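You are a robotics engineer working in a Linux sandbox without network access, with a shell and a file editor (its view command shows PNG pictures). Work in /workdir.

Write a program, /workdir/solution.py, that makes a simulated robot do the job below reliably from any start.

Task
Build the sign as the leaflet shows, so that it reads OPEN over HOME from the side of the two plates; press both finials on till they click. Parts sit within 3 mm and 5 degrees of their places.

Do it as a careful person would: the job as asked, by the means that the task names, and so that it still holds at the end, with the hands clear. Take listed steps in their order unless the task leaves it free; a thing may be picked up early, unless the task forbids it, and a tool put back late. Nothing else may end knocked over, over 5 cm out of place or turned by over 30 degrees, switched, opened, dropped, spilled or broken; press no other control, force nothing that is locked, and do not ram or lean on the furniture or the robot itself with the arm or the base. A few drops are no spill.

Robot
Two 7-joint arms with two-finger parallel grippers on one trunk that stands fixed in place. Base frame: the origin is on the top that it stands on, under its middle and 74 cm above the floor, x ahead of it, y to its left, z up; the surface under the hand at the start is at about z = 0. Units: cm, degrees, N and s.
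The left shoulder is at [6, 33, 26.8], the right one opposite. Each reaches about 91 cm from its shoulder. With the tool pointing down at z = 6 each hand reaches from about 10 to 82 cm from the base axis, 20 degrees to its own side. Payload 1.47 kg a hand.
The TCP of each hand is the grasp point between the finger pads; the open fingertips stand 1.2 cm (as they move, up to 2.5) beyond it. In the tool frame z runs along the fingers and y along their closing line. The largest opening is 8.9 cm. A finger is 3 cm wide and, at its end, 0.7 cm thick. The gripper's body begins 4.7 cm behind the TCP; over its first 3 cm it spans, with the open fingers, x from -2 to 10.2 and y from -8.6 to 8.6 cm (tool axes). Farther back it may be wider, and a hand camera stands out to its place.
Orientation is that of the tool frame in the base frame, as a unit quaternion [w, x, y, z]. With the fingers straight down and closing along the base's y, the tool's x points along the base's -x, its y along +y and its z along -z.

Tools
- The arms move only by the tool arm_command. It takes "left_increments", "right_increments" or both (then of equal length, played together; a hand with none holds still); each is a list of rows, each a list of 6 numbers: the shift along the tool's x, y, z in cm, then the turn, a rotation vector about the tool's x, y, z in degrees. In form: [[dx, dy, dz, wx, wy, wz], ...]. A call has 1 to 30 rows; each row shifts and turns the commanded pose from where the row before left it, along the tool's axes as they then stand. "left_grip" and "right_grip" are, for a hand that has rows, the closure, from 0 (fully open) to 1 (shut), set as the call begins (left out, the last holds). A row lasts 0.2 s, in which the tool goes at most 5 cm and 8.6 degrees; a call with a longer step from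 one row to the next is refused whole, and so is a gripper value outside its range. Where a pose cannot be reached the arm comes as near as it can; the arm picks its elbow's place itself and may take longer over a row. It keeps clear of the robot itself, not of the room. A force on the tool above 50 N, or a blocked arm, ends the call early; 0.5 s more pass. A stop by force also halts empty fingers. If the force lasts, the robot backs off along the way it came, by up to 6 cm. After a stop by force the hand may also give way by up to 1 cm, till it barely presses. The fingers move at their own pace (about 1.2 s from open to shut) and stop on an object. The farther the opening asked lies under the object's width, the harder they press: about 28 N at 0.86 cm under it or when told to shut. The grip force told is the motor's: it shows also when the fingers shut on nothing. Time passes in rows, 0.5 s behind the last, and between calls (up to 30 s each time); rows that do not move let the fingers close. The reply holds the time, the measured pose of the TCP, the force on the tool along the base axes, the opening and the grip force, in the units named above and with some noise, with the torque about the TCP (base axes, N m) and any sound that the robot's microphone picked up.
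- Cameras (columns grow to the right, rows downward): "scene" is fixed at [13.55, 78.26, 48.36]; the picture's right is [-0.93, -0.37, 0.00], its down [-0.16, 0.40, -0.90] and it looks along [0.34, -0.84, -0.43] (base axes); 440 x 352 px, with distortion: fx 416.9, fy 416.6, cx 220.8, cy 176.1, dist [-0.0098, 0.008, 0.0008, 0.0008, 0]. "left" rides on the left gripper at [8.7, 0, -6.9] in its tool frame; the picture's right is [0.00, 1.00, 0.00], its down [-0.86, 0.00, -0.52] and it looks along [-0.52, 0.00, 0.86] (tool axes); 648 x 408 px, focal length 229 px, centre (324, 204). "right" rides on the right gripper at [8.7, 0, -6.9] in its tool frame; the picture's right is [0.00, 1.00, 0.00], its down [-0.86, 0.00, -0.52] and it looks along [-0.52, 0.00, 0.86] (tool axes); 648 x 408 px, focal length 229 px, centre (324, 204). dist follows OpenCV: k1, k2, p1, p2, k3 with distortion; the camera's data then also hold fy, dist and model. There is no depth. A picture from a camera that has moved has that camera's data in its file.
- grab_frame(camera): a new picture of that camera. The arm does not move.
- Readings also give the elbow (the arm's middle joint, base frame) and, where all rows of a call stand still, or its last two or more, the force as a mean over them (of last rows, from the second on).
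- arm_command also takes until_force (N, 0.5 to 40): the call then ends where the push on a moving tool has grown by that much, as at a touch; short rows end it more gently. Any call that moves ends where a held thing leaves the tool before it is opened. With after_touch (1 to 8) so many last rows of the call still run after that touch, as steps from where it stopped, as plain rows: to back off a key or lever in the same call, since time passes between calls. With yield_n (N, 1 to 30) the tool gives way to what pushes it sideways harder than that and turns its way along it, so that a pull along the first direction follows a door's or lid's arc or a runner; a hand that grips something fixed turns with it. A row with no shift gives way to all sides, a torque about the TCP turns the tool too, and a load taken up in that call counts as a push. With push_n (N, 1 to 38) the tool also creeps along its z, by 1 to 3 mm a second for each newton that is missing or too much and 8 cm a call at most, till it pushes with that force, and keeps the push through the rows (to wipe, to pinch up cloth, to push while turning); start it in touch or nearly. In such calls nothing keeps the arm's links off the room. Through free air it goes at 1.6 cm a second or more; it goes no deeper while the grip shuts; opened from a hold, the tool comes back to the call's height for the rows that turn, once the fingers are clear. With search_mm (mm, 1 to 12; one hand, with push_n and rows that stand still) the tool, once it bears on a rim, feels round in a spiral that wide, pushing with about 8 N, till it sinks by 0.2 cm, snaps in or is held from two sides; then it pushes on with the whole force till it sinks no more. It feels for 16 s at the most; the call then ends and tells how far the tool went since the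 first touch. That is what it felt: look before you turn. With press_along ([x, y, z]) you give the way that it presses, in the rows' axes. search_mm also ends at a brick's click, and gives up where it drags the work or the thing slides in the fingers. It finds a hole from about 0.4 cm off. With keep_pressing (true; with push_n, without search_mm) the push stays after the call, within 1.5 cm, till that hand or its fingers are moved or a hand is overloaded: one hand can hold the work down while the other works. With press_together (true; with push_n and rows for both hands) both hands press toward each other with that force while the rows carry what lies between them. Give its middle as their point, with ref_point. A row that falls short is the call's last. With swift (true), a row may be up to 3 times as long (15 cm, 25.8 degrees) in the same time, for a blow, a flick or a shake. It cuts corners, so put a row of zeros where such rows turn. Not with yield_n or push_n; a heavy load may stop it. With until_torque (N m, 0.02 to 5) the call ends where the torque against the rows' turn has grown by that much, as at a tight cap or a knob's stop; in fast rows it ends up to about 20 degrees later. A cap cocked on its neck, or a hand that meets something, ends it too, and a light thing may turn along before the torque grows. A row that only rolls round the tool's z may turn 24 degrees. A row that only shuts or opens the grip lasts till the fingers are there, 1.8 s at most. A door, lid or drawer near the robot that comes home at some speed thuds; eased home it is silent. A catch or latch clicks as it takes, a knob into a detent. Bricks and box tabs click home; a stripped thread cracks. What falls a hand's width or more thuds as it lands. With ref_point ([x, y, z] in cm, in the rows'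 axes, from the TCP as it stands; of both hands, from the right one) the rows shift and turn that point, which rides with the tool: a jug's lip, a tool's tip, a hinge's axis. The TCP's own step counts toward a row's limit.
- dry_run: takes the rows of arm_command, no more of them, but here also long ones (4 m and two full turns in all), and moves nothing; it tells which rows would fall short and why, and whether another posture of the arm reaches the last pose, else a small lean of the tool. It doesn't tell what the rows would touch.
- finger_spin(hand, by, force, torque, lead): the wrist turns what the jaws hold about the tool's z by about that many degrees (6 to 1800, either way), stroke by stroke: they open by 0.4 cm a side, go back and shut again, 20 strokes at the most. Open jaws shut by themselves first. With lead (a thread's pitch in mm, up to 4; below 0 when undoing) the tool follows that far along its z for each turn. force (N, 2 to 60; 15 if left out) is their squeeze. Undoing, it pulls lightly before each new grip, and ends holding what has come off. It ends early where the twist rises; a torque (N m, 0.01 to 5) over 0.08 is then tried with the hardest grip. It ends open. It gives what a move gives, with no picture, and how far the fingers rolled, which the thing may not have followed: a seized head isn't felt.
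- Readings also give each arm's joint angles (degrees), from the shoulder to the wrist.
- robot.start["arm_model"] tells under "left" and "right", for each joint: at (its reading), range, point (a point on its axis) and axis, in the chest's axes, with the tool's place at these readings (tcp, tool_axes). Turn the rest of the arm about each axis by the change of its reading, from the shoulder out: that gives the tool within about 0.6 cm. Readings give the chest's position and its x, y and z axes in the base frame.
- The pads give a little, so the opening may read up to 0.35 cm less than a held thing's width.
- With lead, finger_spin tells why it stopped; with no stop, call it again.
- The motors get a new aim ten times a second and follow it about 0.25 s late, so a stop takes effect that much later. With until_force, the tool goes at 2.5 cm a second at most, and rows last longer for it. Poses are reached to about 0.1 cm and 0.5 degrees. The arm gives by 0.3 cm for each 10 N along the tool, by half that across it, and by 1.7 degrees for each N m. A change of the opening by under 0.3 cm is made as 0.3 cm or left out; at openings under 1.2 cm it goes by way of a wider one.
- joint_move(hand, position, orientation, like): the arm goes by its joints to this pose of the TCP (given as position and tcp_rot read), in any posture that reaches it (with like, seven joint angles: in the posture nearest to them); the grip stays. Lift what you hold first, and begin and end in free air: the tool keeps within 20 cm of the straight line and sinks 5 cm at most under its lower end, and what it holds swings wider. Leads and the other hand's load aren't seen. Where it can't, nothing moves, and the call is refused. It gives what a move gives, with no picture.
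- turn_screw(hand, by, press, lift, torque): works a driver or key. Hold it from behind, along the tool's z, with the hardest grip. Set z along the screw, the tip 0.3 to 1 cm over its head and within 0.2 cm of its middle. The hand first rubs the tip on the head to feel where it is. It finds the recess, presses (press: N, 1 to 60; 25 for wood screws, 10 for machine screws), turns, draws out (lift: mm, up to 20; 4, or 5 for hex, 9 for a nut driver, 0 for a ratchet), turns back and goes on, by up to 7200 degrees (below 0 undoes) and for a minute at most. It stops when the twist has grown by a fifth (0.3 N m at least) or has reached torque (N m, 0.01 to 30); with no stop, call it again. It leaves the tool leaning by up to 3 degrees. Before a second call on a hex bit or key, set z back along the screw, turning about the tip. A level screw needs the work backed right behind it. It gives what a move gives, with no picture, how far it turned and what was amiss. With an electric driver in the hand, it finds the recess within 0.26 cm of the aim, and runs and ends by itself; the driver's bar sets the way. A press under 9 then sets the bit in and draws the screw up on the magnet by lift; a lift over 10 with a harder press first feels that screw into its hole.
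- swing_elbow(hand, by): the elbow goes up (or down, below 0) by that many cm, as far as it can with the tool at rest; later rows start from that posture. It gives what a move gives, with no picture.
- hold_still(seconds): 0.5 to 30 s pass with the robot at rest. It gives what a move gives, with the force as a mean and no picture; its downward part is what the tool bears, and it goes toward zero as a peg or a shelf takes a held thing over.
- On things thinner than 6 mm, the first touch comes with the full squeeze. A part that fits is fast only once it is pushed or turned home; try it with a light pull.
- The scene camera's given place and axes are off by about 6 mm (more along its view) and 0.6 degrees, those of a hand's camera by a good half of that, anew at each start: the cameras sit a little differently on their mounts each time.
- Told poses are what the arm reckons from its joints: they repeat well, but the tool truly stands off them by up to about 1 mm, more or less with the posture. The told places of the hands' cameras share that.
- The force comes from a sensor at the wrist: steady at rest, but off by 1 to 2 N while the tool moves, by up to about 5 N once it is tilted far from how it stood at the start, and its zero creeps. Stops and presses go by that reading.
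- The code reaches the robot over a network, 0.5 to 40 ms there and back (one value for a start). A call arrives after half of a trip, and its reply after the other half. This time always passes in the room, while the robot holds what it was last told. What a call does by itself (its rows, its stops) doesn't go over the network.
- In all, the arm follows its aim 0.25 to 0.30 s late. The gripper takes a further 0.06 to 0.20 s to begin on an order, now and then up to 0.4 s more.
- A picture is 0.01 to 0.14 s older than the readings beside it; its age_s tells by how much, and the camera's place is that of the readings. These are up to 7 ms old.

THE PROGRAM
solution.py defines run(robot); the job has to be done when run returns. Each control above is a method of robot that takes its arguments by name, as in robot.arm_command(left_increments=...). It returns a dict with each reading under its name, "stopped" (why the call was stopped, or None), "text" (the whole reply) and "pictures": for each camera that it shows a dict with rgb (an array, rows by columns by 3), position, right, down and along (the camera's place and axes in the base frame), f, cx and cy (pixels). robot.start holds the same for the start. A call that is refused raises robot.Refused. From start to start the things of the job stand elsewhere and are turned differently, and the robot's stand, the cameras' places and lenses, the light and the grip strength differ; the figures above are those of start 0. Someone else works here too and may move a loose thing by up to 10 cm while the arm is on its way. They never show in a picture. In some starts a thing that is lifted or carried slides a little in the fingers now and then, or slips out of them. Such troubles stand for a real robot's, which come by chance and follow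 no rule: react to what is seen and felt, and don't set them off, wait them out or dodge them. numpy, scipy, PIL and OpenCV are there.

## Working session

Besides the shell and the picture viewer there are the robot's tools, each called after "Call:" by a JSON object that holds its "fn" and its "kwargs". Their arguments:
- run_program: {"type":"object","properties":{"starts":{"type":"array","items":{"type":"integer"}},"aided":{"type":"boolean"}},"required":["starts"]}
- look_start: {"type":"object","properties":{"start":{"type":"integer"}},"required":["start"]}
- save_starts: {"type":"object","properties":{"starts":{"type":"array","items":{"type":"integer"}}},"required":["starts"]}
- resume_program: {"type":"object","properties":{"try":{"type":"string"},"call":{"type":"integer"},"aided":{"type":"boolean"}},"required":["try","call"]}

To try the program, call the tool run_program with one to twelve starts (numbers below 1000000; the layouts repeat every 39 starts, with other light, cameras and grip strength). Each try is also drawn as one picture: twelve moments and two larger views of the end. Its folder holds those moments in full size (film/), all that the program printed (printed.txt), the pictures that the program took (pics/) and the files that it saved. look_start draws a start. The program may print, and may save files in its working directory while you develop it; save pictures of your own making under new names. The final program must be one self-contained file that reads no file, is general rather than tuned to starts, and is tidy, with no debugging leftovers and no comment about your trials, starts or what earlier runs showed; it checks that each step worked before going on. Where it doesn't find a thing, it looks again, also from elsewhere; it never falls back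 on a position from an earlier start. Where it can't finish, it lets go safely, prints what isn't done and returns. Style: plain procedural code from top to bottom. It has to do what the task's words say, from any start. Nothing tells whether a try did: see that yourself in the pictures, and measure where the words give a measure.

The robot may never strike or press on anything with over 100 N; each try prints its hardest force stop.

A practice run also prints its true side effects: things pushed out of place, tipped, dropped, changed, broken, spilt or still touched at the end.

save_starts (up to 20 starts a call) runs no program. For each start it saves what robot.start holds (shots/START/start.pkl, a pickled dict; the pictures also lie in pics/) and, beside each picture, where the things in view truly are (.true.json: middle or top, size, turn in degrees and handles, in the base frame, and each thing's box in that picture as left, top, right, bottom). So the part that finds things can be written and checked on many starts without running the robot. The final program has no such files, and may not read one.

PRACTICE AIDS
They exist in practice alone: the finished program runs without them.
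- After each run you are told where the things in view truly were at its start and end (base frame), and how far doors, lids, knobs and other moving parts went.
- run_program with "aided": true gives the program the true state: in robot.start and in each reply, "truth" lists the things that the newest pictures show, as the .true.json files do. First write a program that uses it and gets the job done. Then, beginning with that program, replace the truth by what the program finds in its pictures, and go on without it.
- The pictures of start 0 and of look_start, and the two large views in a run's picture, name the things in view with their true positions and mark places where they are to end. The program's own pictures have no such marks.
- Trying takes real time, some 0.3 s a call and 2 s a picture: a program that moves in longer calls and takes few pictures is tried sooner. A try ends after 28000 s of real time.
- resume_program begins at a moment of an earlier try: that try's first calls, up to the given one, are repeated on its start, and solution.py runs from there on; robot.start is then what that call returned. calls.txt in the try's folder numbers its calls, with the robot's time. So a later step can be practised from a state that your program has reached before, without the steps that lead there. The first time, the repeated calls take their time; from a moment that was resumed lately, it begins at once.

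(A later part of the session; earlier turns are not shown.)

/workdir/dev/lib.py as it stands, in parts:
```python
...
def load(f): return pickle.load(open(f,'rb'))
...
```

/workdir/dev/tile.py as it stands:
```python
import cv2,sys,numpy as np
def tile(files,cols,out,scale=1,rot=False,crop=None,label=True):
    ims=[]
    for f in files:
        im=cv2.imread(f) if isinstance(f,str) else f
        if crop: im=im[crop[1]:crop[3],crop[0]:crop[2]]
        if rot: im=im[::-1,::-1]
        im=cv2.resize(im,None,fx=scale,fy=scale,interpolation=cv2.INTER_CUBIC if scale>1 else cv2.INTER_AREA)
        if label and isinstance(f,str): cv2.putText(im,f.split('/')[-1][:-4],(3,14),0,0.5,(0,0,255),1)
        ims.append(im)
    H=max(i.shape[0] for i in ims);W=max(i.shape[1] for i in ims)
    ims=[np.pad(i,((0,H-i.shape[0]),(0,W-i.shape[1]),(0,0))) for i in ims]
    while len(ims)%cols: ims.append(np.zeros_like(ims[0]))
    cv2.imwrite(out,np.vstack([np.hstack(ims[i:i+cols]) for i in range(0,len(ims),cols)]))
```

```bash
cd /workdir; cat src/d_find.py
```

```text
# ---------------------------------------------------------------- finding parts

CELL = 0.5
GROUND = np.stack(np.meshgrid(np.arange(-12, 80, CELL), np.arange(-100, 75, CELL), indexing="ij"), -1)
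LEAST_MATCH = {"white": 0.33, "wood": 0.45, "red": 0.42, "green": 0.42, "blue": 0.42}
ON_TABLE = np.array([1.5, 1.5, 0, 0, 0, 6])


def colour_map(view, colour):
    """How much each pixel looks like a part of this colour. White parts show by their edges."""
    if colour not in view:
        view[colour] = likeness(view, colour)
    return view[colour]


def likeness(view, colour):
    tone = np.log(view["smooth"] + 4)
    red, green, blue = (tone - np.median(tone[::4, ::4], (0, 1))).transpose(2, 0, 1)
    redness, blueness = red - green, blue - green
    purple = redness + 0.5 * blueness
    if colour == "white":
        neutral = np.clip((0.25 - np.hypot(purple * 2, blueness)) * 12, 0, 1)
        return cv2.GaussianBlur(length(view["fine"]) * cv2.erode(neutral, np.ones((3, 3))), (0, 0), 2) * 2
    margin = {"red": purple - 0.2, "green": -purple - 0.17,
              "blue": np.minimum(blueness - 0.15 * green - 0.25, 0.2 - abs(purple)),
              "wood": np.minimum(-blueness - 0.16, 0.2 - abs(purple))}[colour]
    return np.clip(0.5 + margin * 10, 0, 1)


def behind_leaflet(view, points):
    if state["leaflet"] is None:
        return np.zeros(points.shape[:-1], bool)
    face = inv(state["leaflet"] @ turn(x=-LEAFLET_LEAN))
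    eye, points = apply(face, view["told"][:3, 3]), apply(face, points)
    crossing = eye + (points - eye) * (eye[1] / (eye[1] - np.maximum(points[..., 1:2], 0.1)))
    return (points[..., 1] > 0) & (abs(crossing[..., 0]) < 21.5) & (crossing[..., 2] < LEAFLET_FACE + 1)


def votes(views, colour, height):
    """A plan of the table that tells where the views agree on a colour at this height."""
    cells = np.dstack([GROUND, np.full(GROUND.shape[:2], height)])
    total, weights = 0.0, 0.2 / 40 ** 2
    for view in views:
        pixels, depth = project(view, cells)
        weight = (in_sight(view, pixels, depth) & ~behind_leaflet(view, cells)) / length(cells - view["told"][:3, 3]) ** 2
        total, weights = total + weight * sample(colour_map(view, colour), pixels), weights + weight
    return np.float32(total / weights)


def resting(kind, rotation):
    """The pose of a part that lies like this with its middle over the origin."""
    hull = corners(*((-side / 2, side / 2) for side in SIZE[kind][:2]), (0, SIZE[kind][2]))
    points = apply(rotation, hull)
    low = (apply(rotation, BALL)[2] - BALL_RADIUS) if kind == "finial" else points[:, 2].min()
    return shift(*-points.mean(0)[:2], -low) @ rotation


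def usual_rest(kind):
    return resting(kind, turn(y={"post": 90, "finial": 85}.get(kind, 0)))


def likely_spots(plan, kind, rest, count):
    """Places and headings at which the part's footprint stands out in a plan of votes."""
    extent = np.ptp(apply(rest, part_points(kind)), axis=0)[:2]
    half = int(length(extent) / 2 / CELL) + 6
    x, y = np.mgrid[-half:half + 1, -half:half + 1] * CELL
    yaws = np.arange(0, 180, 3 if extent.max() > 20 else 10)
    fits = []
    for c, s in zip(np.cos(np.radians(yaws)), np.sin(np.radians(yaws))):
        beyond = np.maximum(abs(c * x + s * y) - extent[0] / 2, abs(c * y - s * x) - extent[1] / 2)
        core, ring = beyond < 0.1, (beyond > 1) & (beyond < 2.5)
        fits.append(cv2.filter2D(plan, -1, core / core.sum() - 0.8 * ring / ring.sum()))
    best, which, spots = np.max(fits, 0), np.argmax(fits, 0), []
    while len(spots) < count and best.max() > 0.12:
        i = np.unravel_index(best.argmax(), best.shape)
        spots.append(shift(*GROUND[i]) @ turn(z=yaws[which[i]]))
        best[length(GROUND - GROUND[i]) < max(2.6, extent.max() / 3)] = 0
    return spots


def nearest_views(views, point, count):
    """The closest views that show a point."""
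    showing = [view for view in views
               if in_sight(view, *project(view, point[None]))[0] and not behind_leaflet(view, point) and distances(
                   np.linspace(view["told"][:3, 3], point, 20), robot_obstacles()).min() > 0]
    return sorted(showing, key=lambda view: length(view["told"][:3, 3] - point))[:count]


def agreement(view, kind, pose, layer, slides=np.zeros((1, 2)), cover=()):
    """How many pixels of the model's outline lie on edges that run the same way, for each slide of
    the model over the table; and how many are in sight."""
    points, directions = seen_outline(view, kind, pose, cover)
    pixels, depth = project(view, points)
    along = project(view, points + 0.4 * directions)[0] - pixels
    weight = length(along) * in_sight(view, pixels, depth)
    rates = np.stack([project(view, points + axis)[0] - project(view, points - axis)[0]
                      for axis in np.eye(3)[:2] / 2]).reshape(2, -1)
    grain = sample(view[layer], pixels + (slides @ rates).reshape(len(slides), -1, 2))
    wanted = grain_across(unit(along)) * weight[:, None]
    return grain.reshape(len(slides), -1) @ wanted.ravel(), weight.sum()


def match(kind, pose, views, cover=()):
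    """The evidence for a part at this pose, and the share of its outline that is borne out."""
    found, sought = np.sum([np.hstack(agreement(view, kind, pose, "fine", cover=cover)) for view in views], 0)
    return found - 0.3 * sought, found / (sought + 20)


def search(kind, spot, rest, views, span, step):
    """The best poses of a part near a spot, one each way round, after a coarse search."""
    steps = np.arange(-span, span + 0.1, step)
    slides = np.stack(np.meshgrid(steps, steps), -1).reshape(-1, 2)
    size = np.ptp(apply(rest, part_points(kind))[:, :2], axis=0).max()
    yaws = np.arange(0, 180, 12) if size < 8 else np.arange(-3, 4) * 55 / size
    one_sided = SYMMETRY.get(kind) != 2 or rest[2, 2] < 0.9
    if one_sided:
        yaws = np.r_[yaws, yaws + 180]
    tried = []
    for yaw in yaws:
        pose = spot @ turn(z=yaw) @ rest
        found, sought = map(sum, zip(*(agreement(view, kind, pose, "coarse", slides) for view in views)))
        tried.append((found.max() - 0.15 * sought, yaw, moved(pose, (*slides[found.argmax()], 0))))
    tried.sort(key=lambda entry: -entry[0])
    rivals = [entry for entry in tried if one_sided and abs((entry[1] - tried[0][1]) % 360 - 180) < 60]
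    poses = [refine(kind, entry[2], views, ON_TABLE, middle_of(kind, entry[2])) for entry in tried[:1] + rivals[:1]]
    return sorted(({"kind": kind, "pose": pose, "match": match(kind, pose, views)} for pose in poses),
                  key=lambda find: -find["match"][0])


def middle_of(kind, pose):
    return shift(*apply(pose, (0, 0, SIZE[kind][2] / 2)))


def camera_shift(views):
    """The shift of a camera on its mount that best lays the open fingers' outline on its pictures."""
    grain = cv2.GaussianBlur(grain_map(np.mean([view["smooth"] for view in views], 0)), (0, 0), 1.5)
    shifts = np.mgrid[-0.9:0.91:0.1, -0.9:0.91:0.1, -1.6:1.61:0.2].reshape(3, -1).T
    rows = finger_outline()
    ends = [apply(inv(MOUNT), rows[:, 0] + k * rows[:, 1]) - shifts[:, None] for k in (0, 0.1)]
    pixels, ahead = (p[..., :2] / p[..., 2:] * views[0]["f"] + views[0]["centre"] for p in ends)
    return shifts[(sample(grain, pixels) * grain_across(unit(ahead - pixels))).sum((1, 2)).argmax()]


def calibrate(views, plinth):
    """Fits the cameras' places on their mounts to the open fingers and to the plinth."""
    spread, total = np.r_[np.tile((0.3, 0.3, 0.6, 0.4, 0.4, 0.4), 2), ON_TABLE], np.zeros(18)
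    for i, hand in enumerate(HANDS):
        total[6 * i:6 * i + 3] = camera_shift([view for view in views if view["hand"] == hand])
    for reach in np.repeat((8, 5, 3, 2, 1.5), 3):
        state["camera_error"] = {"left": twist(total[:6]), "right": twist(total[6:12])}
        rows, frame = [], shift(*plinth["pose"][:3, 3])
        for view in views:
            found = finger_edges(view, min(reach, 3)), model_edges(view, "plinth", plinth["pose"], reach)
            for on_plinth, (points, distance, rate, weight) in enumerate(found):
                rates = np.zeros((len(points), 3, 6))
                rates[:, HANDS.index(view["hand"])] = -rates_for(camera_of(view), points, rate)
                rates[:, 2] = on_plinth * rates_for(frame, points, rate)
                rows.append((rates.reshape(-1, 18), distance, weight))
        total[12:] = 0
        total += solve(*(np.concatenate(column) for column in zip(*rows)), reach, spread, total)
        plinth["pose"] = frame @ twist(total[12:]) @ inv(frame) @ plinth["pose"]
    for view in views:
        mask_gripper(view)


def find_leaflet(views, plinth):
    """The leaflet stands somewhere behind the plinth and faces the robot."""
    steps = np.arange(-1.6, 1.7, 0.4)
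    slides, tried = np.stack(np.meshgrid(steps, steps), -1).reshape(-1, 2), []
    views = nearest_views(views, plinth[:3, 3] + (16, 0, 3), 5)
    for x in np.arange(10, 35, 3.5):
        for y in np.arange(-14, 15, 3.5):
            for yaw in np.arange(-96, -83, 2):
                pose = shift(*plinth[:2, 3] + (x, y)) @ turn(z=yaw)
                found = sum(agreement(view, "leaflet", pose, "coarse", slides)[0] for view in views)
                tried.append((np.max(found), moved(pose, (*slides[np.argmax(found)], 0))))
    pose = refine("leaflet", max(tried, key=lambda entry: entry[0])[1], views, ON_TABLE, reaches=(8, 6, 4, 3, 2))
    return pose, match("leaflet", pose, views)[1]


def tint(kind, pose, views):
    """How much of the part's colour the views show along its middle."""
    if COLOUR[kind] == "white":
        return 1.0
    width, _, height = SIZE[kind]
    share = np.linspace(-1, 1, 9)[:, None]
    points = apply(pose, {"post": 4.7 * UP + share * 4 * UP, "finial": BALL + share * 0.8 * UP}.get(
        kind, 0.9 * height * UP + share * (0.45 * width, 0, 0)))
    shown = np.concatenate([sample(colour_map(view, COLOUR[kind]), pixels)[in_sight(view, pixels, depth)]
                            for view in views for pixels, depth in [project(view, points)]])
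    return shown.sum() / (len(shown) + 1)


def fits_near(kinds, spot, rest, views):
    """The best fits of each of these like-sized kinds near a spot."""
    views = nearest_views(views, spot[:3, 3] + 2 * UP, 5)
    if not views:
        return []
    first = search(kinds[0], spot, rest, views[:4], 3.0, 0.5)[0]
    if first["match"][1] < 0.6 * LEAST_MATCH[COLOUR[kinds[0]]]:
        return []
    finds = [find for kind in kinds for find in search(kind, first["pose"] @ inv(rest), rest, views, 1.8, 0.36)]
    return [find for find in finds if find["match"][1] > LEAST_MATCH[COLOUR[find["kind"]]]
            and tint(find["kind"], find["pose"], views) > 0.4]


def overlap(a, b):
    points = apply(a["pose"], part_points(a["kind"]))
    return distances(points, part_obstacles(b["kind"], b["pose"])).min() < -0.4


def locate(parts, views, rests):
    """Looks on the free table for parts that are alike in colour and size, and sets their poses."""
    kinds = sorted({part["kind"] for part in parts})
    white = kinds[0] in GLYPHS
    others = [part for part in state["parts"] if part["pose"] is not None]
    taken = robot_obstacles() + room_obstacles()[:2] + [
        box for part in others for box in part_obstacles(part["kind"], part["pose"])]
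    plan = votes(views, COLOUR[kinds[0]], 1.8 if white else 1.3)
    plan[distances(np.dstack([GROUND, np.ones(plan.shape)]), taken) < (1.2 if white else 0.2)] = 0
    plan[(GROUND[..., 0] < -3) | (abs(GROUND[..., 1] - state["leaflet"][1, 3] - 2) > 50)] = 0
    kept = []
    for rest in rests:
        for spot in likely_spots(plan, kinds[0], rest, 30 if white else len(parts) + 2):
            sure = [finds[0] for finds in kept if finds[0]["match"][1] > 0.48]
            if white and len(rests) == 1 and (len(sure) >= len(parts) or any(
                    length(spot[:3, 3] - find["pose"][:3, 3]) < 3.2 for find in sure)):
                continue
            finds = [find for find in fits_near(kinds, spot, rest, views)
                     if not any(overlap(find, part) for part in others)]
            if finds:
                kept = best_apart(kept + [sorted(finds, key=lambda find: -find["match"][0])])
    assign(parts, kept[:len(parts)])


def best_apart(spots):
    """Of lists of rival fits, the best ones that don't overlap, best first."""
    kept = []
    for finds in sorted(spots, key=lambda finds: -finds[0]["match"][1]):
        if not any(overlap(finds[0], rival[0]) for rival in kept):
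            kept.append(finds)
    return kept


def assign(parts, spots):
    """Shares out spots among parts so that the evidence is greatest; notes how sure each one is."""
    best = [[next((find for find in finds if find["kind"] == part["kind"]), None) for finds in spots] for part in parts]
    evidence = np.array([[find["match"][0] if find else -1e6 for find in row] for row in best])
    for i, j in zip(*linear_sum_assignment(-evidence.reshape(len(parts), -1))):
        if best[i][j]:
            rivals = [find["match"][0] for find in spots[j] if find is not best[i][j]]
            parts[i]["pose"] = best[i][j]["pose"]
            parts[i]["sure"] = best[i][j]["match"][1] > 0.44 and evidence[i, j] - max(rivals, default=-1e6) > 60
            parts[i]["dbg"] = best[i][j]["match"][1], evidence[i, j] - max(rivals, default=-999)
```

```bash
cd /workdir; cat src/e_arm.py src/f_move.py
```

```text
# ---------------------------------------------------------------- arm kinematics

def other(hand):
    return HANDS[1 - HANDS.index(hand)]


def joints(hand):
    return np.array(state["reading"][hand + "_joint angles"], float)


def tool(hand):
    w, x, y, z = state["reading"][hand + "_tcp_rot"]
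    T = shift(*state["reading"][hand + "_position"])
    T[:3, :3] = Rotation.from_quat([x, y, z, w]).as_matrix()
    return T


def gap_of(hand):
    return state["reading"][hand + "_finger_gap"]


def chain(hand, q):
    """Joint points, joint axes and tool poses for rows of joint angles."""
    model = state["arm_model"][hand]
    angles = np.radians(np.atleast_2d(q) - model["at"])
    R, t = np.tile(np.eye(3), (len(angles), 1, 1)), np.tile(state["chest"], (len(angles), 1))
    points, axes = [], []
    for angle, axis, point in zip(angles.T, unit(np.array(model["axis"])), np.array(model["point"])):
        points.append(R @ point + t)
        axes.append(R @ axis)
        K = np.cross(np.eye(3), axis)
        R = R @ (np.eye(3) + np.sin(angle)[:, None, None] * K + (1 - np.cos(angle))[:, None, None] * (K @ K))
        t = points[-1] - R @ point
    T = np.tile(np.eye(4), (len(angles), 1, 1))
    T[:, :3, :3], T[:, :3, 3] = R @ np.array(model["tool_axes"]).T, R @ model["tcp"] + t
    return np.stack(points, 1), np.stack(axes, 1), T


def converge(hand, goals, q, free=(1, 1, 1, 1, 1, 1, 1), rounds=14):
    """Damped least squares from q to the goal poses; gives the angles and which arrived."""
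    q = np.array(np.atleast_2d(q), float)
    for _ in range(rounds):
        points, axes, T = chain(hand, q)
        miss = goals[..., :3, :3] @ T[:, :3, :3].transpose(0, 2, 1)
        spin = np.stack([miss[:, 2, 1] - miss[:, 1, 2], miss[:, 0, 2] - miss[:, 2, 0],
                         miss[:, 1, 0] - miss[:, 0, 1]], 1) / 2
        angle = np.arctan2(length(spin), (np.trace(miss, axis1=1, axis2=2) - 1) / 2)
        error = np.c_[(goals[..., :3, 3] - T[:, :3, 3]) / 30, unit(spin) * angle[:, None]]
        J = np.concatenate([np.cross(axes, T[:, None, :3, 3] - points) / 30, axes], 2) * np.array(free)[:, None]
        step = (J @ np.linalg.solve(J.transpose(0, 2, 1) @ J + 2e-3 * np.eye(6), error[..., None]))[..., 0]
        q += np.degrees(step * np.minimum(1, 0.5 / (abs(step).max(1, keepdims=True) + 1e-9)))
    return q, length(error) < 2e-3


def awkwardness(hand, q):
    """A cost of postures: low with the elbow up and the joints far from their ends."""
    low, high = np.array(state["arm_model"][hand]["range"]).T
    room = np.minimum(q - low, high - q)
    cost = (abs(q[:, 2]) / 60 + abs(q[:, 4]) / 200 + np.clip(1 - room / 22, 0, 1).sum(1) * 2
            + np.clip(1 - abs(q[:, 5]) / 20, 0, 1) + np.clip(-q[:, 1] - 60, 0, 99) / 15)
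    return np.where((room > (8, 8, 8, 5, 8, 8, 9)).all(1), cost, np.inf)


def postures(hand, goals):
    """For each goal pose, several postures that reach it and their costs (inf where none does)."""
    offset = goals[:, :3, 3] - state["chest"] - state["arm_model"][hand]["point"][0]
    base = heading(offset.T) * state["arm_model"][hand]["axis"][0][2]
    seeds = np.array([(-swivel, -10, swivel, 125, wrist, 60, 0) for swivel in (0, -30, 30)
                      for wrist in (0, -75, 75)], float)
    q = np.tile(seeds, (len(goals), 1))
    q[:, 0] += np.repeat(base, len(seeds))
    goals = np.repeat(goals, len(seeds), 0)
    q, arrived = converge(hand, goals, q, (1, 1, 0, 1, 1, 1, 1), 26)
    q[:, 6] = (q[:, 6] + 180) % 360 - 180
    cost = np.where(arrived, awkwardness(hand, q), np.inf)
    return q.reshape(-1, len(seeds), 7), cost.reshape(-1, len(seeds))


# ---------------------------------------------------------------- clearance
# An obstacle is a box with rounded edges: (pose of its middle, half sizes, radius).

def block(frame, xs, ys, zs, radius=0.0):
    low, high = np.array([xs, ys, zs], float).T
    return frame @ shift(*(low + high) / 2), (high - low) / 2, radius


TABLE = block(np.eye(4), (-100, 200), (-200, 200), (-50, 0))


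def distances(points, obstacles):
    """From each point to the nearest obstacle."""
    nearest = np.full(points.shape[:-1], 30.0)
    flat = points.reshape(-1, 3)
    low, high = flat.min(0), flat.max(0)
    for pose, half, radius in obstacles:
        centre, extent = pose[:3, 3], abs(pose[:3, :3]) @ half + radius + 12
        if (centre + extent > low).all() and (centre - extent < high).all():
            d = abs((flat - centre) @ pose[:3, :3]) - half
            beyond = np.maximum(d, 0)
            d = np.sqrt(np.einsum("ij,ij->i", beyond, beyond)) + np.minimum(np.maximum(np.maximum(
                d[:, 0], d[:, 1]), d[:, 2]), 0)
            nearest = np.minimum(nearest, d.reshape(nearest.shape) - radius)
    return nearest


def fill(hulls, spacing):
    """Points that span convex pieces."""
    points = list(hulls)
    for hull in hulls:
        a, b = (hull[i] for i in np.triu_indices(len(hull), 1))
        steps = np.linspace(0, 1, int(length(a - b).max() / spacing) + 2)[:, None, None]
        points.append((a + steps * (b - a)).reshape(-1, 3))
    points = np.concatenate(points)
    return points[np.unique(np.round(points / spacing * 1.2), axis=0, return_index=True)[1]]


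@lru_cache(None)
def hand_points(gap):
    """Points of the whole hand in tool axes, and the room that each should keep."""
    body, *fingers = gripper_hulls(gap)
    near = np.r_[np.concatenate(fingers), fill(fingers, 0.9)]
    far = [body, np.r_[corners((-3, 3), (-5, 5), (-9,)), corners((-3.5, 3.5), (-4, 4), (-15,))],
           corners((-5.6, -3), (-1.8, 1.8), (-8.1, -11.9)), corners((7.3, 10.4), (-1.4, 1.4), (-6.5, -9.7)),
           np.array([(3.5, 0, -12.5), (8, 0, -9.5)])]
    far = np.r_[np.concatenate(far), fill(far, 1.8)]
    points = np.r_[near, far]
    return points, np.interp(-points[:, 2], (2, 5, 7), (0.0, 0.1, 0.5))


def arm_balls(hand, q):
    """Middles and radii of balls that cover the arm from the shoulder to the flange."""
    points, axes, T = chain(hand, q)
    shoulder, upper, elbow, wrist, flange = (points[:, j] for j in (0, 2, 3, 4, 6))
    side, back = axes[:, 1], -T[:, :3, 2]
    balls = [(shoulder, 5.5), (shoulder + 6.5 * side, 5.5), (0.7 * shoulder + 0.3 * upper + 6 * side, 5.5),
             (0.5 * shoulder + 0.5 * upper + 2 * side, 5.5), (0.25 * shoulder + 0.75 * upper, 5.5), (elbow, 9)]
    balls += [(elbow + k * (wrist - elbow), radius) for k, radius in ((0.3, 7.5), (0.55, 6), (0.8, 6), (1, 6))]
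    balls += [(flange + k * back, 4.3) for k in (10, 6, 2)]
    return np.stack([middle for middle, _ in balls], 1), np.array([radius for _, radius in balls])


def robot_obstacles():
    """The camera mast between the arms, and the arms' columns."""
    origin = np.eye(4)
    found = [block(origin, (-1.5, 1.5), (-1.5, 1.5), (0, 5.5), 3), block(origin, (-11, 8.5), (-2.8, 2.8), (8, 12)),
             block(shift(z=10) @ turn(y=-12), (-2, 2), (-1.8, 1.8), (0, 70))]
    for hand in HANDS:
        foot = shift(*state["arm_model"][hand]["point"][0][:2])
        found += [block(foot, (0, 0), (0, 0), (0, 24), 4.7), block(foot, (-4.6, 4.6), (-4.6, 4.6), (0, 0), 1.2),
                  block(foot, (-8.5, -4), (-2.5, 2.5), (2, 6))]
    return found


def idle_obstacles(hand, q):
    middles, radii = arm_balls(hand, q)
    T = chain(hand, q)[2][0]
    return ([(shift(*middle), np.zeros(3), radius) for middle, radius in zip(middles[0], radii)]
            + [block(T, (-5.6, 10.4), (-8.6, 8.6), (-15, 2.5))])


def room_obstacles():
    """The leaflet, the wall behind it, and the space left to other people's things on both sides."""
    leaflet = state["leaflet"]
    square = shift(*leaflet[:2, 3])
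    return [block(leaflet @ turn(x=-LEAFLET_LEAN), (-21.3, 21.3), (-0.3, 12), (-8, LEAFLET_FACE)),
            block(square, (21, 60), (-150, 150), (0, 150)),
            block(square, (-40, 21), (-150, -44), (0, 17)), block(square, (-12, 21), (-150, -64), (0, 36)),
            block(square, (-29, 21), (46, 150), (0, 7.5)), block(square, (-32, 21), (70, 150), (0, 30)),
            block(square, (0, 21), (51, 150), (0, 38))]


def part_obstacles(kind, pose):
    width, depth, height = SIZE[kind]
    if kind == "finial":
        return [block(pose, (0, 0), (0, 0), (1.0, BALL[2]), BALL_RADIUS + 0.1)]
    if kind in GLYPHS:
        return [block(pose, (-2.2, 2.2), (-0.9, 0.9), (0, FOOT)), block(pose, (-2.1, 2.1), (-0.7, 0.7), (0, height))]
    return [block(pose, (-width / 2, width / 2), (-depth / 2, depth / 2), (0, height))]


def obstacles_for(hand, but=None, parked=False):
    """All that this hand has to keep clear of, save the table and the part but."""
    found = room_obstacles() + robot_obstacles()
    found += idle_obstacles(other(hand), PARK if parked else joints(other(hand)))
    for part in state["parts"]:
        if part is not but and part["pose"] is not None:
            found += part_obstacles(part["kind"], part["pose"])
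    return found


@lru_cache(None)
def part_points(kind):
    width, depth, height = SIZE[kind]
    return fill([corners((-width / 2, width / 2), (-depth / 2, depth / 2), (0, height))], 1.2)


def placed(poses, points):
    return points @ poses[:, :3, :3].transpose(0, 2, 1) + poses[:, None, :3, 3]


def hand_room(poses, gap, obstacles):
    points, margins = hand_points(round(gap, 1))
    return (distances(placed(poses, points), obstacles) - margins).min(1)


def arm_room(hand, q, gap, obstacles):
    """The least room of the arm's links to the obstacles, and of the hand to its own upper arm."""
    middles, radii = arm_balls(hand, q)
    room = (distances(middles[:, 4:], obstacles) - radii[4:]).min(1)
    points = placed(chain(hand, q)[2], hand_points(round(gap, 1))[0][::5])
    points = np.concatenate([points, middles[:, 9:]], 1)
    own = length(points[:, :, None] - middles[:, None, :4]) - radii[:4]
    own[:, -4:] -= radii[9:, None]
    return np.minimum(room, own.min((1, 2)))


# ---------------------------------------------------------------- moving

PARK = np.array([-50.0, -35, 0, 120, 0, 95, -40])
FULL_GAP = 8.88


def call(control, **arguments):
    state["reading"] = getattr(state["robot"], control)(**arguments)
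    return state["reading"]


def closure(gap):
    return float(np.interp(gap, (0, 1.81, 3.59, 5.27, FULL_GAP), (1, 0.8, 0.6, 0.4, 0)))


def rows_between(start, end, step, swing=8.0):
    """Rows that lead the tool along the straight line from one pose to another."""
    way, spin = end[:3, 3] - start[:3, 3], rotvec(inv(start) @ end)
    n = max(1, int(np.ceil(max(length(way) / step, length(spin) / swing))))
    return [[*map(float, (start @ turn(*spin * i / n))[:3, :3].T @ way / n), *map(float, spin / n)]
            for i in range(n)]


def play(hand, rows, gap=None, **options):
    """Plays rows; tells whether they all ran."""
    if gap is not None:
        options[hand + "_grip"] = closure(gap)
    for i in range(0, len(rows), 30):
        if call("arm_command", **{hand + "_increments": rows[i:i + 30]}, **options)["stopped"]:
            return False
    return True


def glide(hand, goal, step=3.0, gap=None, **options):
    return play(hand, rows_between(tool(hand), goal, step), gap, **options)


def set_gap(hand, gap):
    play(hand, [[0.0] * 6], gap)


def way_room(hand, waypoints, obstacles):
    """The least room along straight lines in joint space."""
    q = np.concatenate([np.linspace(a, b, int(abs(b - a)[:6].max() / 2.5 + abs(b - a)[6] / 10) + 2)
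                        for a, b in zip(waypoints, waypoints[1:])])
    poses, gap = chain(hand, q)[2], gap_of(hand)
    room = np.minimum(hand_room(poses, gap, obstacles), arm_room(hand, q, gap, obstacles))
    if state["held"].get(hand):
        kind, in_hand = state["held"][hand]
        room = np.minimum(room, distances(placed(poses @ in_hand, part_points(kind)), obstacles).min(1))
    return room


def ways(hand, start, end):
    """Ever higher ways between two postures."""
    yield [start, end]
    ends = np.array([start, end])
    poses = chain(hand, ends)[2]
    for height in (22, 28, 34, 42):
        raised = poses.copy()
        raised[:, 2, 3] = np.maximum(raised[:, 2, 3], height)
        (a, b), _ = converge(hand, raised, ends)
        if np.isfinite(awkwardness(hand, np.array([a, b]))).all():
            yield from ([start, a, end], [start, b, end], [start, a, b, end])
        for share in (0.5, 0.25, 0.75):
            for folded in ((-25, 0, 125, 0, 80), (-5, 0, 95, 0, 85)):
                via = start + share * (end - start)
                via[1:6] = folded
                if height >= 34:
                    yield [start, a, via, b, end]


def find_way(hand, end, obstacles):
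    start = joints(hand)
    best, best_room = None, 0.3
    for waypoints in ways(hand, start, end):
        room = way_room(hand, waypoints, obstacles)
        if room.min() > min(3.0, room[0] - 0.3, room[-1] - 0.3):
            return waypoints
        if room.min() > best_room:
            best, best_room = waypoints, room.min()
    return best


def legs(hand, a, b):
    """Cuts a line in joint space into legs along which the tool goes fairly straight."""
    path = chain(hand, np.linspace(a, b, 11))[2][:, :3, 3]
    chord = np.linspace(path[0], path[-1], 11)
    if length(path - chord).max() < 14 and path[:, 2].min() > min(path[0, 2], path[-1, 2]) - 3.5:
        return [b] if abs(b - a).max() > 0.5 else []
    return legs(hand, a, (a + b) / 2) + legs(hand, (a + b) / 2, b)


def travel(hand, q, but=None):
    """Takes the arm to a posture through free air; tells whether it arrived."""
    waypoints = find_way(hand, q, obstacles_for(hand, but) + [TABLE])
    if waypoints is None:
        return False
    for a, b in zip(waypoints, waypoints[1:]):
        for leg in legs(hand, a, b):
            pose = chain(hand, leg)[2][0]
            x, y, z, w = Rotation.from_matrix(pose[:3, :3]).as_quat().tolist()
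            try:
                if call("joint_move", hand=hand, position=pose[:3, 3].tolist(), orientation=[w, x, y, z],
                        like=leg.tolist())["stopped"]:
                    return False
            except state["robot"].Refused:
                return False
    return True


def park(hand):
    return abs(joints(hand) - PARK)[:6].max() < 10 or travel(hand, np.r_[PARK[:6], joints(hand)[6]])


def look(hand):
    picture = state["robot"].grab_frame(camera=hand)["pictures"][hand]
    return make_view(hand, picture, gap_of(hand))


def best_posture(hand, goals, gap, obstacles, penalties=0.0):
    """The cheapest clear posture that reaches one of the goal poses, and its cost."""
    q, cost = postures(hand, goals)
    cost = cost + np.reshape(penalties + np.where(hand_room(goals, gap, obstacles) > 2, 0, np.inf), (-1, 1))
    q, cost = q.reshape(-1, 7), cost.ravel()
    cost = cost + np.where(arm_room(hand, q, gap, obstacles) > 2, 0, np.inf)
    return q[cost.argmin()], cost.min()
```

```bash
cd /workdir; cat src/g_plan.py; cat dev/lib.py dev/sv.py dev/tp.py dev/t7.py dev/collect.txt
```

```text
# ---------------------------------------------------------------- planning

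SLOT_DEPTH, POST_DEPTH = 1.4, 1.5
JAW_PLAY, RELEASE_PLAY = 1.4, 0.6


def holds(kind):
    """Ways to hold a part: closing axis, spot, width, how far the fingers reach down it, cost."""
    if kind in GLYPHS:
        return [(1, (0, 0, 5), GLYPH_THICKNESS, 3.2, 0), (0, (0, 0, 5), 4.1, 3.6, 4)]
    if kind == "post":
        return [(1, (0, 0, z), 1.8, 2.5, abs(z - 6) / 5) for z in (4.5, 6, 7.8)]
    if kind == "finial":
        return [(1, BALL, 2 * BALL_RADIUS, 2.5, 0)]
    if kind == "rail":
        return [(1, (x, 0, 1.1), 3.4, 1.8, abs(x) / 4) for x in (0, -6.2, 6.2)]
    side = SIZE[kind][0] / 2 - 2
    return [(1, (x, 0, 2), 1.6, 1.1, abs(x) / 3) for x in (0, -side, side)]


def grips_for(kind, pose):
    """Tool poses that grip a part where it rests, with their widths and costs."""
    found = []
    top = apply(pose, part_points(kind))[:, 2].max()
    for axis, spot, width, depth, cost in holds(kind):
        if abs(pose[2, axis]) > 0.3:
            continue
        low = max(0.25, top - depth)
        level = shift(*apply(pose, spot)[:2], low) @ turn(z=heading(pose[:3, axis]) - 90)
        for lean in (0, 15, -15, 30, -30, 45, -45, 60, -60):
            side = np.sign(lean or 1) * 1.55
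            corner = level @ shift(x=side * (1 - abs(lean) / 45)) @ turn(y=lean) @ shift(x=-side, z=fingertip(width))
            found += [(corner @ DOWN @ turn(z=flip), width, cost + (lean / 35) ** 2) for flip in (0, 180)]
    return [np.array(column) for column in zip(*found)]


def approaches(hand, poses, outs, gaps, obstacles, loads=None):
    """For tool poses and the shifts that lead away from them: the postures at the outer ends
    and their costs. loads holds the points of what is carried along the way."""
    shifts = np.tile(np.eye(4), (len(poses), 1, 1))
    room = np.full(len(poses), 30.0)
    for share in (0, 0.1, 0.3, 0.6, 1):
        shifts[:, :3, 3] = share * outs
        for gap in np.unique(gaps):
            chosen = (gaps == gap) & (room > 0.1)
            if chosen.any():
                room[chosen] = np.minimum(room[chosen], hand_room((shifts @ poses)[chosen], gap, obstacles))
        if loads is not None:
            room = np.minimum(room, distances(loads + share * outs[:, None], obstacles).min(1) + 0.3)
    points, margins = hand_points(2.0)
    room = np.minimum(room, placed(poses, points[margins > 0.4])[..., 2].min(1) - 1)
    best, costs, clear = np.zeros((len(poses), 7)), np.full(len(poses), np.inf), np.flatnonzero(room > 0.1)
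    if len(clear):
        q, cost = postures(hand, poses[clear])
        index, seed = np.nonzero(np.isfinite(cost))
        if len(index):
            q, cost, index = q[index, seed], cost[index, seed], clear[index]
            outer, arrived = converge(hand, (shifts @ poses)[index], q)
            arm = np.minimum(*(arm_room(hand, each, 3.0, obstacles + [TABLE]) for each in (q, outer)))
            cost = np.maximum(cost, awkwardness(hand, outer)) + np.where(arrived & (arm > 1), 0, np.inf)
            cost += np.clip(1 - arm / 4, 0, 1) * 2 + np.clip(1 - room[index], 0, 1) * 4
            for i in np.argsort(-cost):
                best[index[i]], costs[index[i]] = outer[i], cost[i]
    return best, costs


def pick_options(hand, part):
    """All grips of a part that this hand can take."""
    kind, pose = part["kind"], part["pose"]
    poses, widths, costs = (np.concatenate([column] * 2) for column in grips_for(kind, pose))
    outs = np.tile(UP * 8, (len(poses), 1))
    outs[len(poses) // 2:] = -poses[len(poses) // 2:, :3, 2] * 8 + UP
    costs[len(poses) // 2:] += 0.3
    load = np.tile(apply(pose, part_points(kind)), (len(poses), 1, 1))
    q, cost = approaches(hand, poses, outs, widths + JAW_PLAY, obstacles_for(hand, part, parked=True), load)
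    options = [{"hand": hand, "grip": inv(pose) @ poses[i], "width": widths[i], "out": outs[i], "posture": q[i],
                "cost": costs[i] + cost[i]} for i in np.flatnonzero(np.isfinite(cost))]
    return sorted(options, key=lambda option: option["cost"])


def put_options(hand, part, grips, widths, goals, rise):
    """For each grip the best of the goal poses: its index, the posture above it and a cost."""
    poses = (goals[None] @ grips[:, None]).reshape(-1, 4, 4)
    q, cost = approaches(hand, poses, np.tile(UP * rise, (len(poses), 1)),
                         np.repeat(widths, len(goals)) + RELEASE_PLAY, obstacles_for(hand, part, parked=True))
    cost = (cost + (np.degrees(np.arccos(np.clip(-poses[:, 2, 2], -1, 1))) / 50) ** 2).reshape(len(grips), -1)
    best = np.arange(len(grips)), cost.argmin(1)
    return best[1], q.reshape(len(grips), -1, 7)[best], cost[best]


def turned_alike(kind, pose):
    count = SYMMETRY.get(kind, 1)
    return np.array([pose @ turn(z=360 * i / count) for i in range(count)])


def plan_carry(part, goals, rise):
    """The best hand and grip to take a part to one of the goal poses, or None."""
    best = None
    for hand in HANDS:
        options = pick_options(hand, part)[:24]
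        if options:
            _, _, costs = put_options(hand, part, np.array([option["grip"] for option in options]),
                                      np.array([option["width"] for option in options]), goals, rise)
            for option, cost in zip(options, costs):
                option["cost"] += cost
                if np.isfinite(cost) and (best is None or option["cost"] < best["cost"]):
                    best = option
    return best
import glob,pickle,sys,json,time
sys.path.insert(0,'/workdir/dev')
for f in sorted(glob.glob('/workdir/src/*.py')): exec(compile(open(f).read(),f,'exec'),globals())
from tile import tile
np.set_printoptions(legacy="1.25",precision=3,suppress=True,linewidth=200)
def load(f): return pickle.load(open(f,'rb'))
def reset(): state['leaflet']=None; state['camera_error']={h:np.eye(4) for h in HANDS}
reset()
def pview(f,hand):
    p=load(f); return make_view(hand,p,p['read'][hand+'_finger_gap'] if 'read' in p else 8.88)
def draw(view,items,scale=2,crop=None,mask=False,half=60):
    im=cv2.resize(np.ascontiguousarray(view['rgb'][:,:,::-1]),None,fx=scale,fy=scale,interpolation=cv2.INTER_CUBIC)
    if mask: im[cv2.resize(view['free'],None,fx=scale,fy=scale,interpolation=0)==0,2]=120
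    for kind,T in items:
        P,D=outline(kind,apply(inv(T),camera_of(view)[:3,3])); px,d=project(view,apply(T,P))
        for u in px[(d>3)&(abs(px).max(1)<2000)]: cv2.circle(im,tuple(np.int32(np.round((u+.5)*scale-.5))),0 if scale<3 else 1,(0,0,255) if kind!='day' else (0,255,255),-1)
    if crop is not None:
        c=np.int32(project(view,np.array(crop))[0]*scale); im=np.pad(im,((600,600),(600,600),(0,0))); c=np.clip(c,0,[648*scale,408*scale])+600; h=half*scale
        im=im[c[1]-h:c[1]+h,c[0]-h:c[0]+h]
    return im
class Fake:
    class Refused(Exception): pass
    def __init__(s,n): s.start=load(f'/workdir/shots/{n}/start.pkl'); s.r=dict(s.start); s.n=0; s.t=0; s.r['truth']=[]
    def joint_move(s,hand,position,orientation,like):
        s.r=dict(s.r); s.t+=1+abs(np.array(like)-s.r[hand+'_joint angles']).max()/45; s.r[hand+'_joint angles']=like; s.r[hand+'_position']=position; s.r[hand+'_tcp_rot']=orientation; s.n+=1; return s.r
    def grab_frame(s,camera): return s.start
from lib import *
def views_of(s,run='010'):
    V=[]
    for f in sorted(glob.glob(f'/workdir/runs/{run}_start{s}/s??.pkl')):
        p=load(f); V.append(make_view(p['hand'],p,8.88))
    return V
if __name__=='__main__':
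    V=views_of(int(sys.argv[1]))
    tile([v['rgb'][:,:,::-1] for v in V],3,'/workdir/view/m.png')
from lib import *
from truth import truth
from sv import views_of
def lying(c,yaw,back,tilt=90):
    return shift(*c)@turn(z=yaw)@turn(y=-tilt)@shift(z=-back)
def pose_of(t,letter=None):
    n=t['name'];c=t['centre'];flat=shift(c[0],c[1],0)@turn(z=t['yaw'])
    if n=='sign plinth': return 'plinth',flat
    if n=='letter rail': return 'rail',flat
    if n=='day plate': return 'day',flat
    if n=='time plate': return 'time',flat
    if n=='sign post': return 'post',lying(c,t['yaw'],6.5)
    if n=='ball finial': return 'finial',lying([c[0],c[1],1.32],t['yaw'],1.7,85)
    if n=='sign leaflet': return 'leaflet',flat@shift(y=-9.65)
    if n=='block letter': return letter,flat
def layout(s):
    s%=39
    lists=[json.load(open(f'/workdir/shots/{s}/pics/000_{c}.true.json'))['things'] for c in ('scene','left','right')]
    lists+=[load(f) for f in glob.glob(f'/workdir/runs/010_start{s}/truth*.pkl')]
    L=[[t for t in l if t['name']=='block letter'] for l in lists]
    best=max(L,key=len); seen={}
    for l in lists:
        for t in l: seen[(t['name'],tuple(t['centre']))]=t
    extra=[t for t in seen.values() if t['name']=='block letter' and t['centre'] not in [b['centre'] for b in best]]
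    out=[pose_of(t) for t in seen.values() if t['name']!='block letter' and pose_of(t)]
    letters=best+extra; names='HOMEOPEN'
    if s==7: letters=best[:2]+extra+best[2:] if False else letters
    return out+[pose_of(t,k) for t,k in zip(letters,names)],len(best)
if __name__=='__main__':
    print([(s,len(layout(s)[0]),layout(s)[1]) for s in range(39) if layout(s)[1]!=8 or len(layout(s)[0])!=16])
from tp import *
S=list(map(int,sys.argv[1:])) or [0,3,5,7,19,20,21,22,23,24,29,30]
LF=load('leaflets.pkl')
for s in S:
    reset(); V=views_of(s); L,_=layout(s); t=time.time(); st=load(f'/workdir/shots/{s}/start.pkl'); state['arm_model']=st['arm_model']
    pl={'kind':'plinth','pose':dict(L)['plinth']}; calibrate(V,pl); state['leaflet']=LF[s]
    def err(f):
        c=middle_of(f['kind'],f['pose'])[:3,3]; k,T=min([x for x in L if x[0]!='leaflet'],key=lambda x:length(middle_of(*x)[:3,3]-c)); d=length(middle_of(k,T)[:3,3]-c)
        ax=2 if k in('post','finial') else 0; a=(heading(f['pose'][:3,ax])-heading(T[:3,ax])+90)%360-90
        if SYMMETRY.get(k)==2: a=(a+90)%180-90
        return '' if d<.3 and abs(a)<4 and k==f['kind'] else f" BAD({k}:{d:.2f},{a:.0f})"
    state['parts']=[pl]+[{'kind':k,'pose':None} for k in['rail','day','time','post','post','finial','finial',*'HOMEOPEN']]
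    for g in(['rail'],['day'],['time'],['post'],['finial'],GLYPHS):
        P=[p for p in state['parts'] if p['kind'] in g]; locate(P,V,[usual_rest(P[0]['kind'])])
    def d(p):
        if p['pose'] is None: return p['kind']+' MISSING'
        return f"{p['kind'][:3]} {p['dbg'][0]:.2f}"+(f"/{p['dbg'][1]:.0f}" if p['dbg'][1]<100 else '')+err(p)
    print(s,round(time.time()-t),' '.join(d(p) for p in state['parts'][1:]),flush=True)
import pickle,time
STATIONS = ((12, 32, 180), (12, 26, 60), (-2, 40, 110), (-16, 32, 160), (-14, 16, -110), (8, 8, 130),
            (-18, -4, 180), (10, -4, -60), (12, -26, -130), (-2, -30, -70), (-16, -24, -160), (-16, -8, -70))
def station_posture(hand, x, y, yaw):
    options = [(dx, dy, dyaw) for dx, dy in ((0, 0), (7, 0), (0, 7), (0, -7), (14, 0), (-7, 0)) for dyaw in (0, -30, 30)]
    goals = np.array([shift(x + dx, y + dy, 26) @ turn(z=yaw + dyaw) @ DOWN for dx, dy, dyaw in options])
    penalties = np.array([np.hypot(dx, dy) / 7 + abs(dyaw) / 40 for dx, dy, dyaw in options])
    return best_posture(hand, goals, FULL_GAP, obstacles_for(hand, parked=True), penalties)
def run(robot):
    state.update(robot=robot,reading=robot.start,arm_model=robot.start['arm_model'],chest=np.array([0,0,26.8]),parts=[],held={},camera_error={h:np.eye(4) for h in HANDS})
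    T=robot.start['truth']; pickle.dump(T,open('truth.pkl','wb'))
    px,py,_=[t for t in T if 'plinth' in t['name']][0]['centre']
    state['leaflet']=shift(px+15,py,0)@turn(z=-90)
    plan={h:[] for h in HANDS}
    for dx,dy,yaw in STATIONS:
        o={h:station_posture(h,px+dx,py+dy,yaw) for h in HANDS}
        h=min(HANDS,key=lambda h:o[h][1]+(0.5 if (h=='left')!=(dy>0) else 0))
        if np.isfinite(o[h][1]): plan[h].append(o[h][0])
    n=0
    for h in HANDS:
        if not plan[h]: continue
        if not park(other(h)): print('nopark')
        while plan[h]:
            i=np.argmin([abs(q-joints(h)).max() for q in plan[h]]); q=plan[h].pop(i)
            if not travel(h,q): print('fail',h,q.round()); continue
            p=robot.grab_frame(camera=h)['pictures'][h]; p['read']={k:v for k,v in state['reading'].items() if k not in('pictures','text','truth')}; p['hand']=h
            pickle.dump(p,open(f's{n:02d}.pkl','wb')); n+=1
    pickle.dump(state['reading']['truth'],open('truth2.pkl','wb'))
```

View /workdir/start0/pics/000_scene.png

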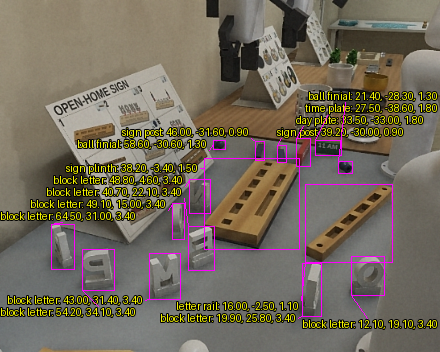

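```bash
cd /workdir; ls runs | tr '\n' ' '; ls runs/010_start0; python3 -c "
import json
t=json.load(open('shots/0/pics/000_scene.true.json'))
print(t.keys())
for x in t['things']: print({k:v for k,v in x.items() if k!='box'})
"; cat dev/tile.py dev/truth.py
```

```text
002_start1 004_start0 005_start7 006_start0 007_start0 008_start1 008_start22 008_start8 009_start8 010_start0 010_start19 010_start20 010_start21 010_start22 010_start23 010_start24 010_start29 010_start3 010_start30 010_start5 010_start7 calls.txt
cam.pkl
film
film.png
pics
printed.txt
s00.pkl
s01.pkl
s02.pkl
s03.pkl
s04.pkl
s05.pkl
s06.pkl
s07.pkl
s08.pkl
s09.pkl
s10.pkl
s11.pkl
solution.py
truth.pkl
truth2.pkl
dict_keys(['time_s', 'things'])
{'name': 'sign plinth', 'centre': [38.2, -3.4, 1.5], 'size': [36.0, 12.2, 3.0], 'yaw': -90.0, 'tilt': 0, 'foot_top_z': [0.0, 3.0]}
{'name': 'letter rail', 'centre': [16.0, -2.5, 1.1], 'size': [33.6, 3.4, 2.2], 'yaw': 70.0, 'tilt': 0, 'foot_top_z': [0.0, 2.2]}
{'name': 'block letter', 'centre': [64.5, 31.0, 3.4], 'size': [4.4, 1.8, 6.9], 'yaw': -32.0, 'tilt': 0, 'foot_top_z': [0.0, 6.9]}
{'name': 'block letter', 'centre': [49.1, 15.0, 3.4], 'size': [4.4, 1.8, 6.9], 'yaw': 109.0, 'tilt': 0, 'foot_top_z': [0.0, 6.9]}
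{'name': 'block letter', 'centre': [43.0, 31.4, 3.4], 'size': [4.4, 1.8, 6.9], 'yaw': 48.0, 'tilt': 0, 'foot_top_z': [0.0, 6.9]}
{'name': 'block letter', 'centre': [40.7, 22.1, 3.4], 'size': [4.4, 1.8, 6.9], 'yaw': 58.0, 'tilt': 0, 'foot_top_z': [0.0, 6.9]}
{'name': 'block letter', 'centre': [12.1, 19.1, 3.4], 'size': [4.4, 1.8, 6.9], 'yaw': 26.0, 'tilt': 0, 'foot_top_z': [0.0, 6.9]}
{'name': 'block letter', 'centre': [54.2, 34.1, 3.4], 'size': [4.4, 1.8, 6.9], 'yaw': 34.0, 'tilt': 0, 'foot_top_z': [0.0, 6.9]}
{'name': 'block letter', 'centre': [19.9, 25.8, 3.4], 'size': [4.4, 1.8, 6.9], 'yaw': -89.0, 'tilt': 0, 'foot_top_z': [0.0, 6.9]}
{'name': 'block letter', 'centre': [48.8, 4.6, 3.4], 'size': [4.4, 1.8, 6.9], 'yaw': -7.0, 'tilt': 0, 'foot_top_z': [0.0, 6.9]}
{'name': 'sign post', 'centre': [39.2, -30.0, 0.9], 'size': [1.8, 1.8, 13.0], 'yaw': 108.0, 'tilt': 90, 'foot_top_z': [0.0, 1.8]}
{'name': 'sign post', 'centre': [46.0, -31.6, 0.9], 'size': [1.8, 1.8, 13.0], 'yaw': 101.0, 'tilt': 90, 'foot_top_z': [0.0, 1.8]}
{'name': 'day plate', 'centre': [33.5, -33.0, 1.8], 'size': [12.0, 1.6, 3.6], 'yaw': -90.0, 'tilt': 0, 'foot_top_z': [0.0, 3.6]}
{'name': 'time plate', 'centre': [27.5, -38.6, 1.8], 'size': [7.0, 1.6, 3.6], 'yaw': -177.0, 'tilt': 0, 'foot_top_z': [0.0, 3.6]}
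{'name': 'ball finial', 'centre': [58.6, -30.6, 1.3], 'size': [2.7, 2.7, 3.4], 'yaw': 13.0, 'tilt': 85, 'foot_top_z': [-0.2, 2.8]}
{'name': 'ball finial', 'centre': [21.4, -28.3, 1.3], 'size': [2.7, 2.7, 3.4], 'yaw': 132.0, 'tilt': 85, 'foot_top_z': [-0.2, 2.8]}
import cv2,sys,numpy as np
def tile(files,cols,out,scale=1,rot=False,crop=None,label=True):
    ims=[]
    for f in files:
        im=cv2.imread(f) if isinstance(f,str) else f
        if crop: im=im[crop[1]:crop[3],crop[0]:crop[2]]
        if rot: im=im[::-1,::-1]
        im=cv2.resize(im,None,fx=scale,fy=scale,interpolation=cv2.INTER_CUBIC if scale>1 else cv2.INTER_AREA)
        if label and isinstance(f,str): cv2.putText(im,f.split('/')[-1][:-4],(3,14),0,0.5,(0,0,255),1)
        ims.append(im)
    H=max(i.shape[0] for i in ims);W=max(i.shape[1] for i in ims)
    ims=[np.pad(i,((0,H-i.shape[0]),(0,W-i.shape[1]),(0,0))) for i in ims]
    while len(ims)%cols: ims.append(np.zeros_like(ims[0]))
    cv2.imwrite(out,np.vstack([np.hstack(ims[i:i+cols]) for i in range(0,len(ims),cols)]))
import json,glob
def truth(s):
    out={}
    for c in ('scene','left','right'):
        for t in json.load(open(f'/workdir/shots/{s}/pics/000_{c}.true.json'))['things']:
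            out[(t['name'],tuple(t['centre']))]=t
    return list(out.values())
if __name__=='__main__':
    for s in range(39):
        T=truth(s)
        print(s,len(T),' | '.join(f"{t['name'].split()[-1][:4] if 'plate' not in t['name'] else t['name'][:3]} {t['centre'][0]:.0f},{t['centre'][1]:.0f},{t['yaw']:.0f}" for t in sorted(T,key=lambda t:t['name'][::-1])))
    print({(t['name'],tuple(t['size']),t['tilt'],t['centre'][2]) for s in range(39) for t in truth(s)})
    print({k for s in range(39) for t in truth(s) for k in t})
```

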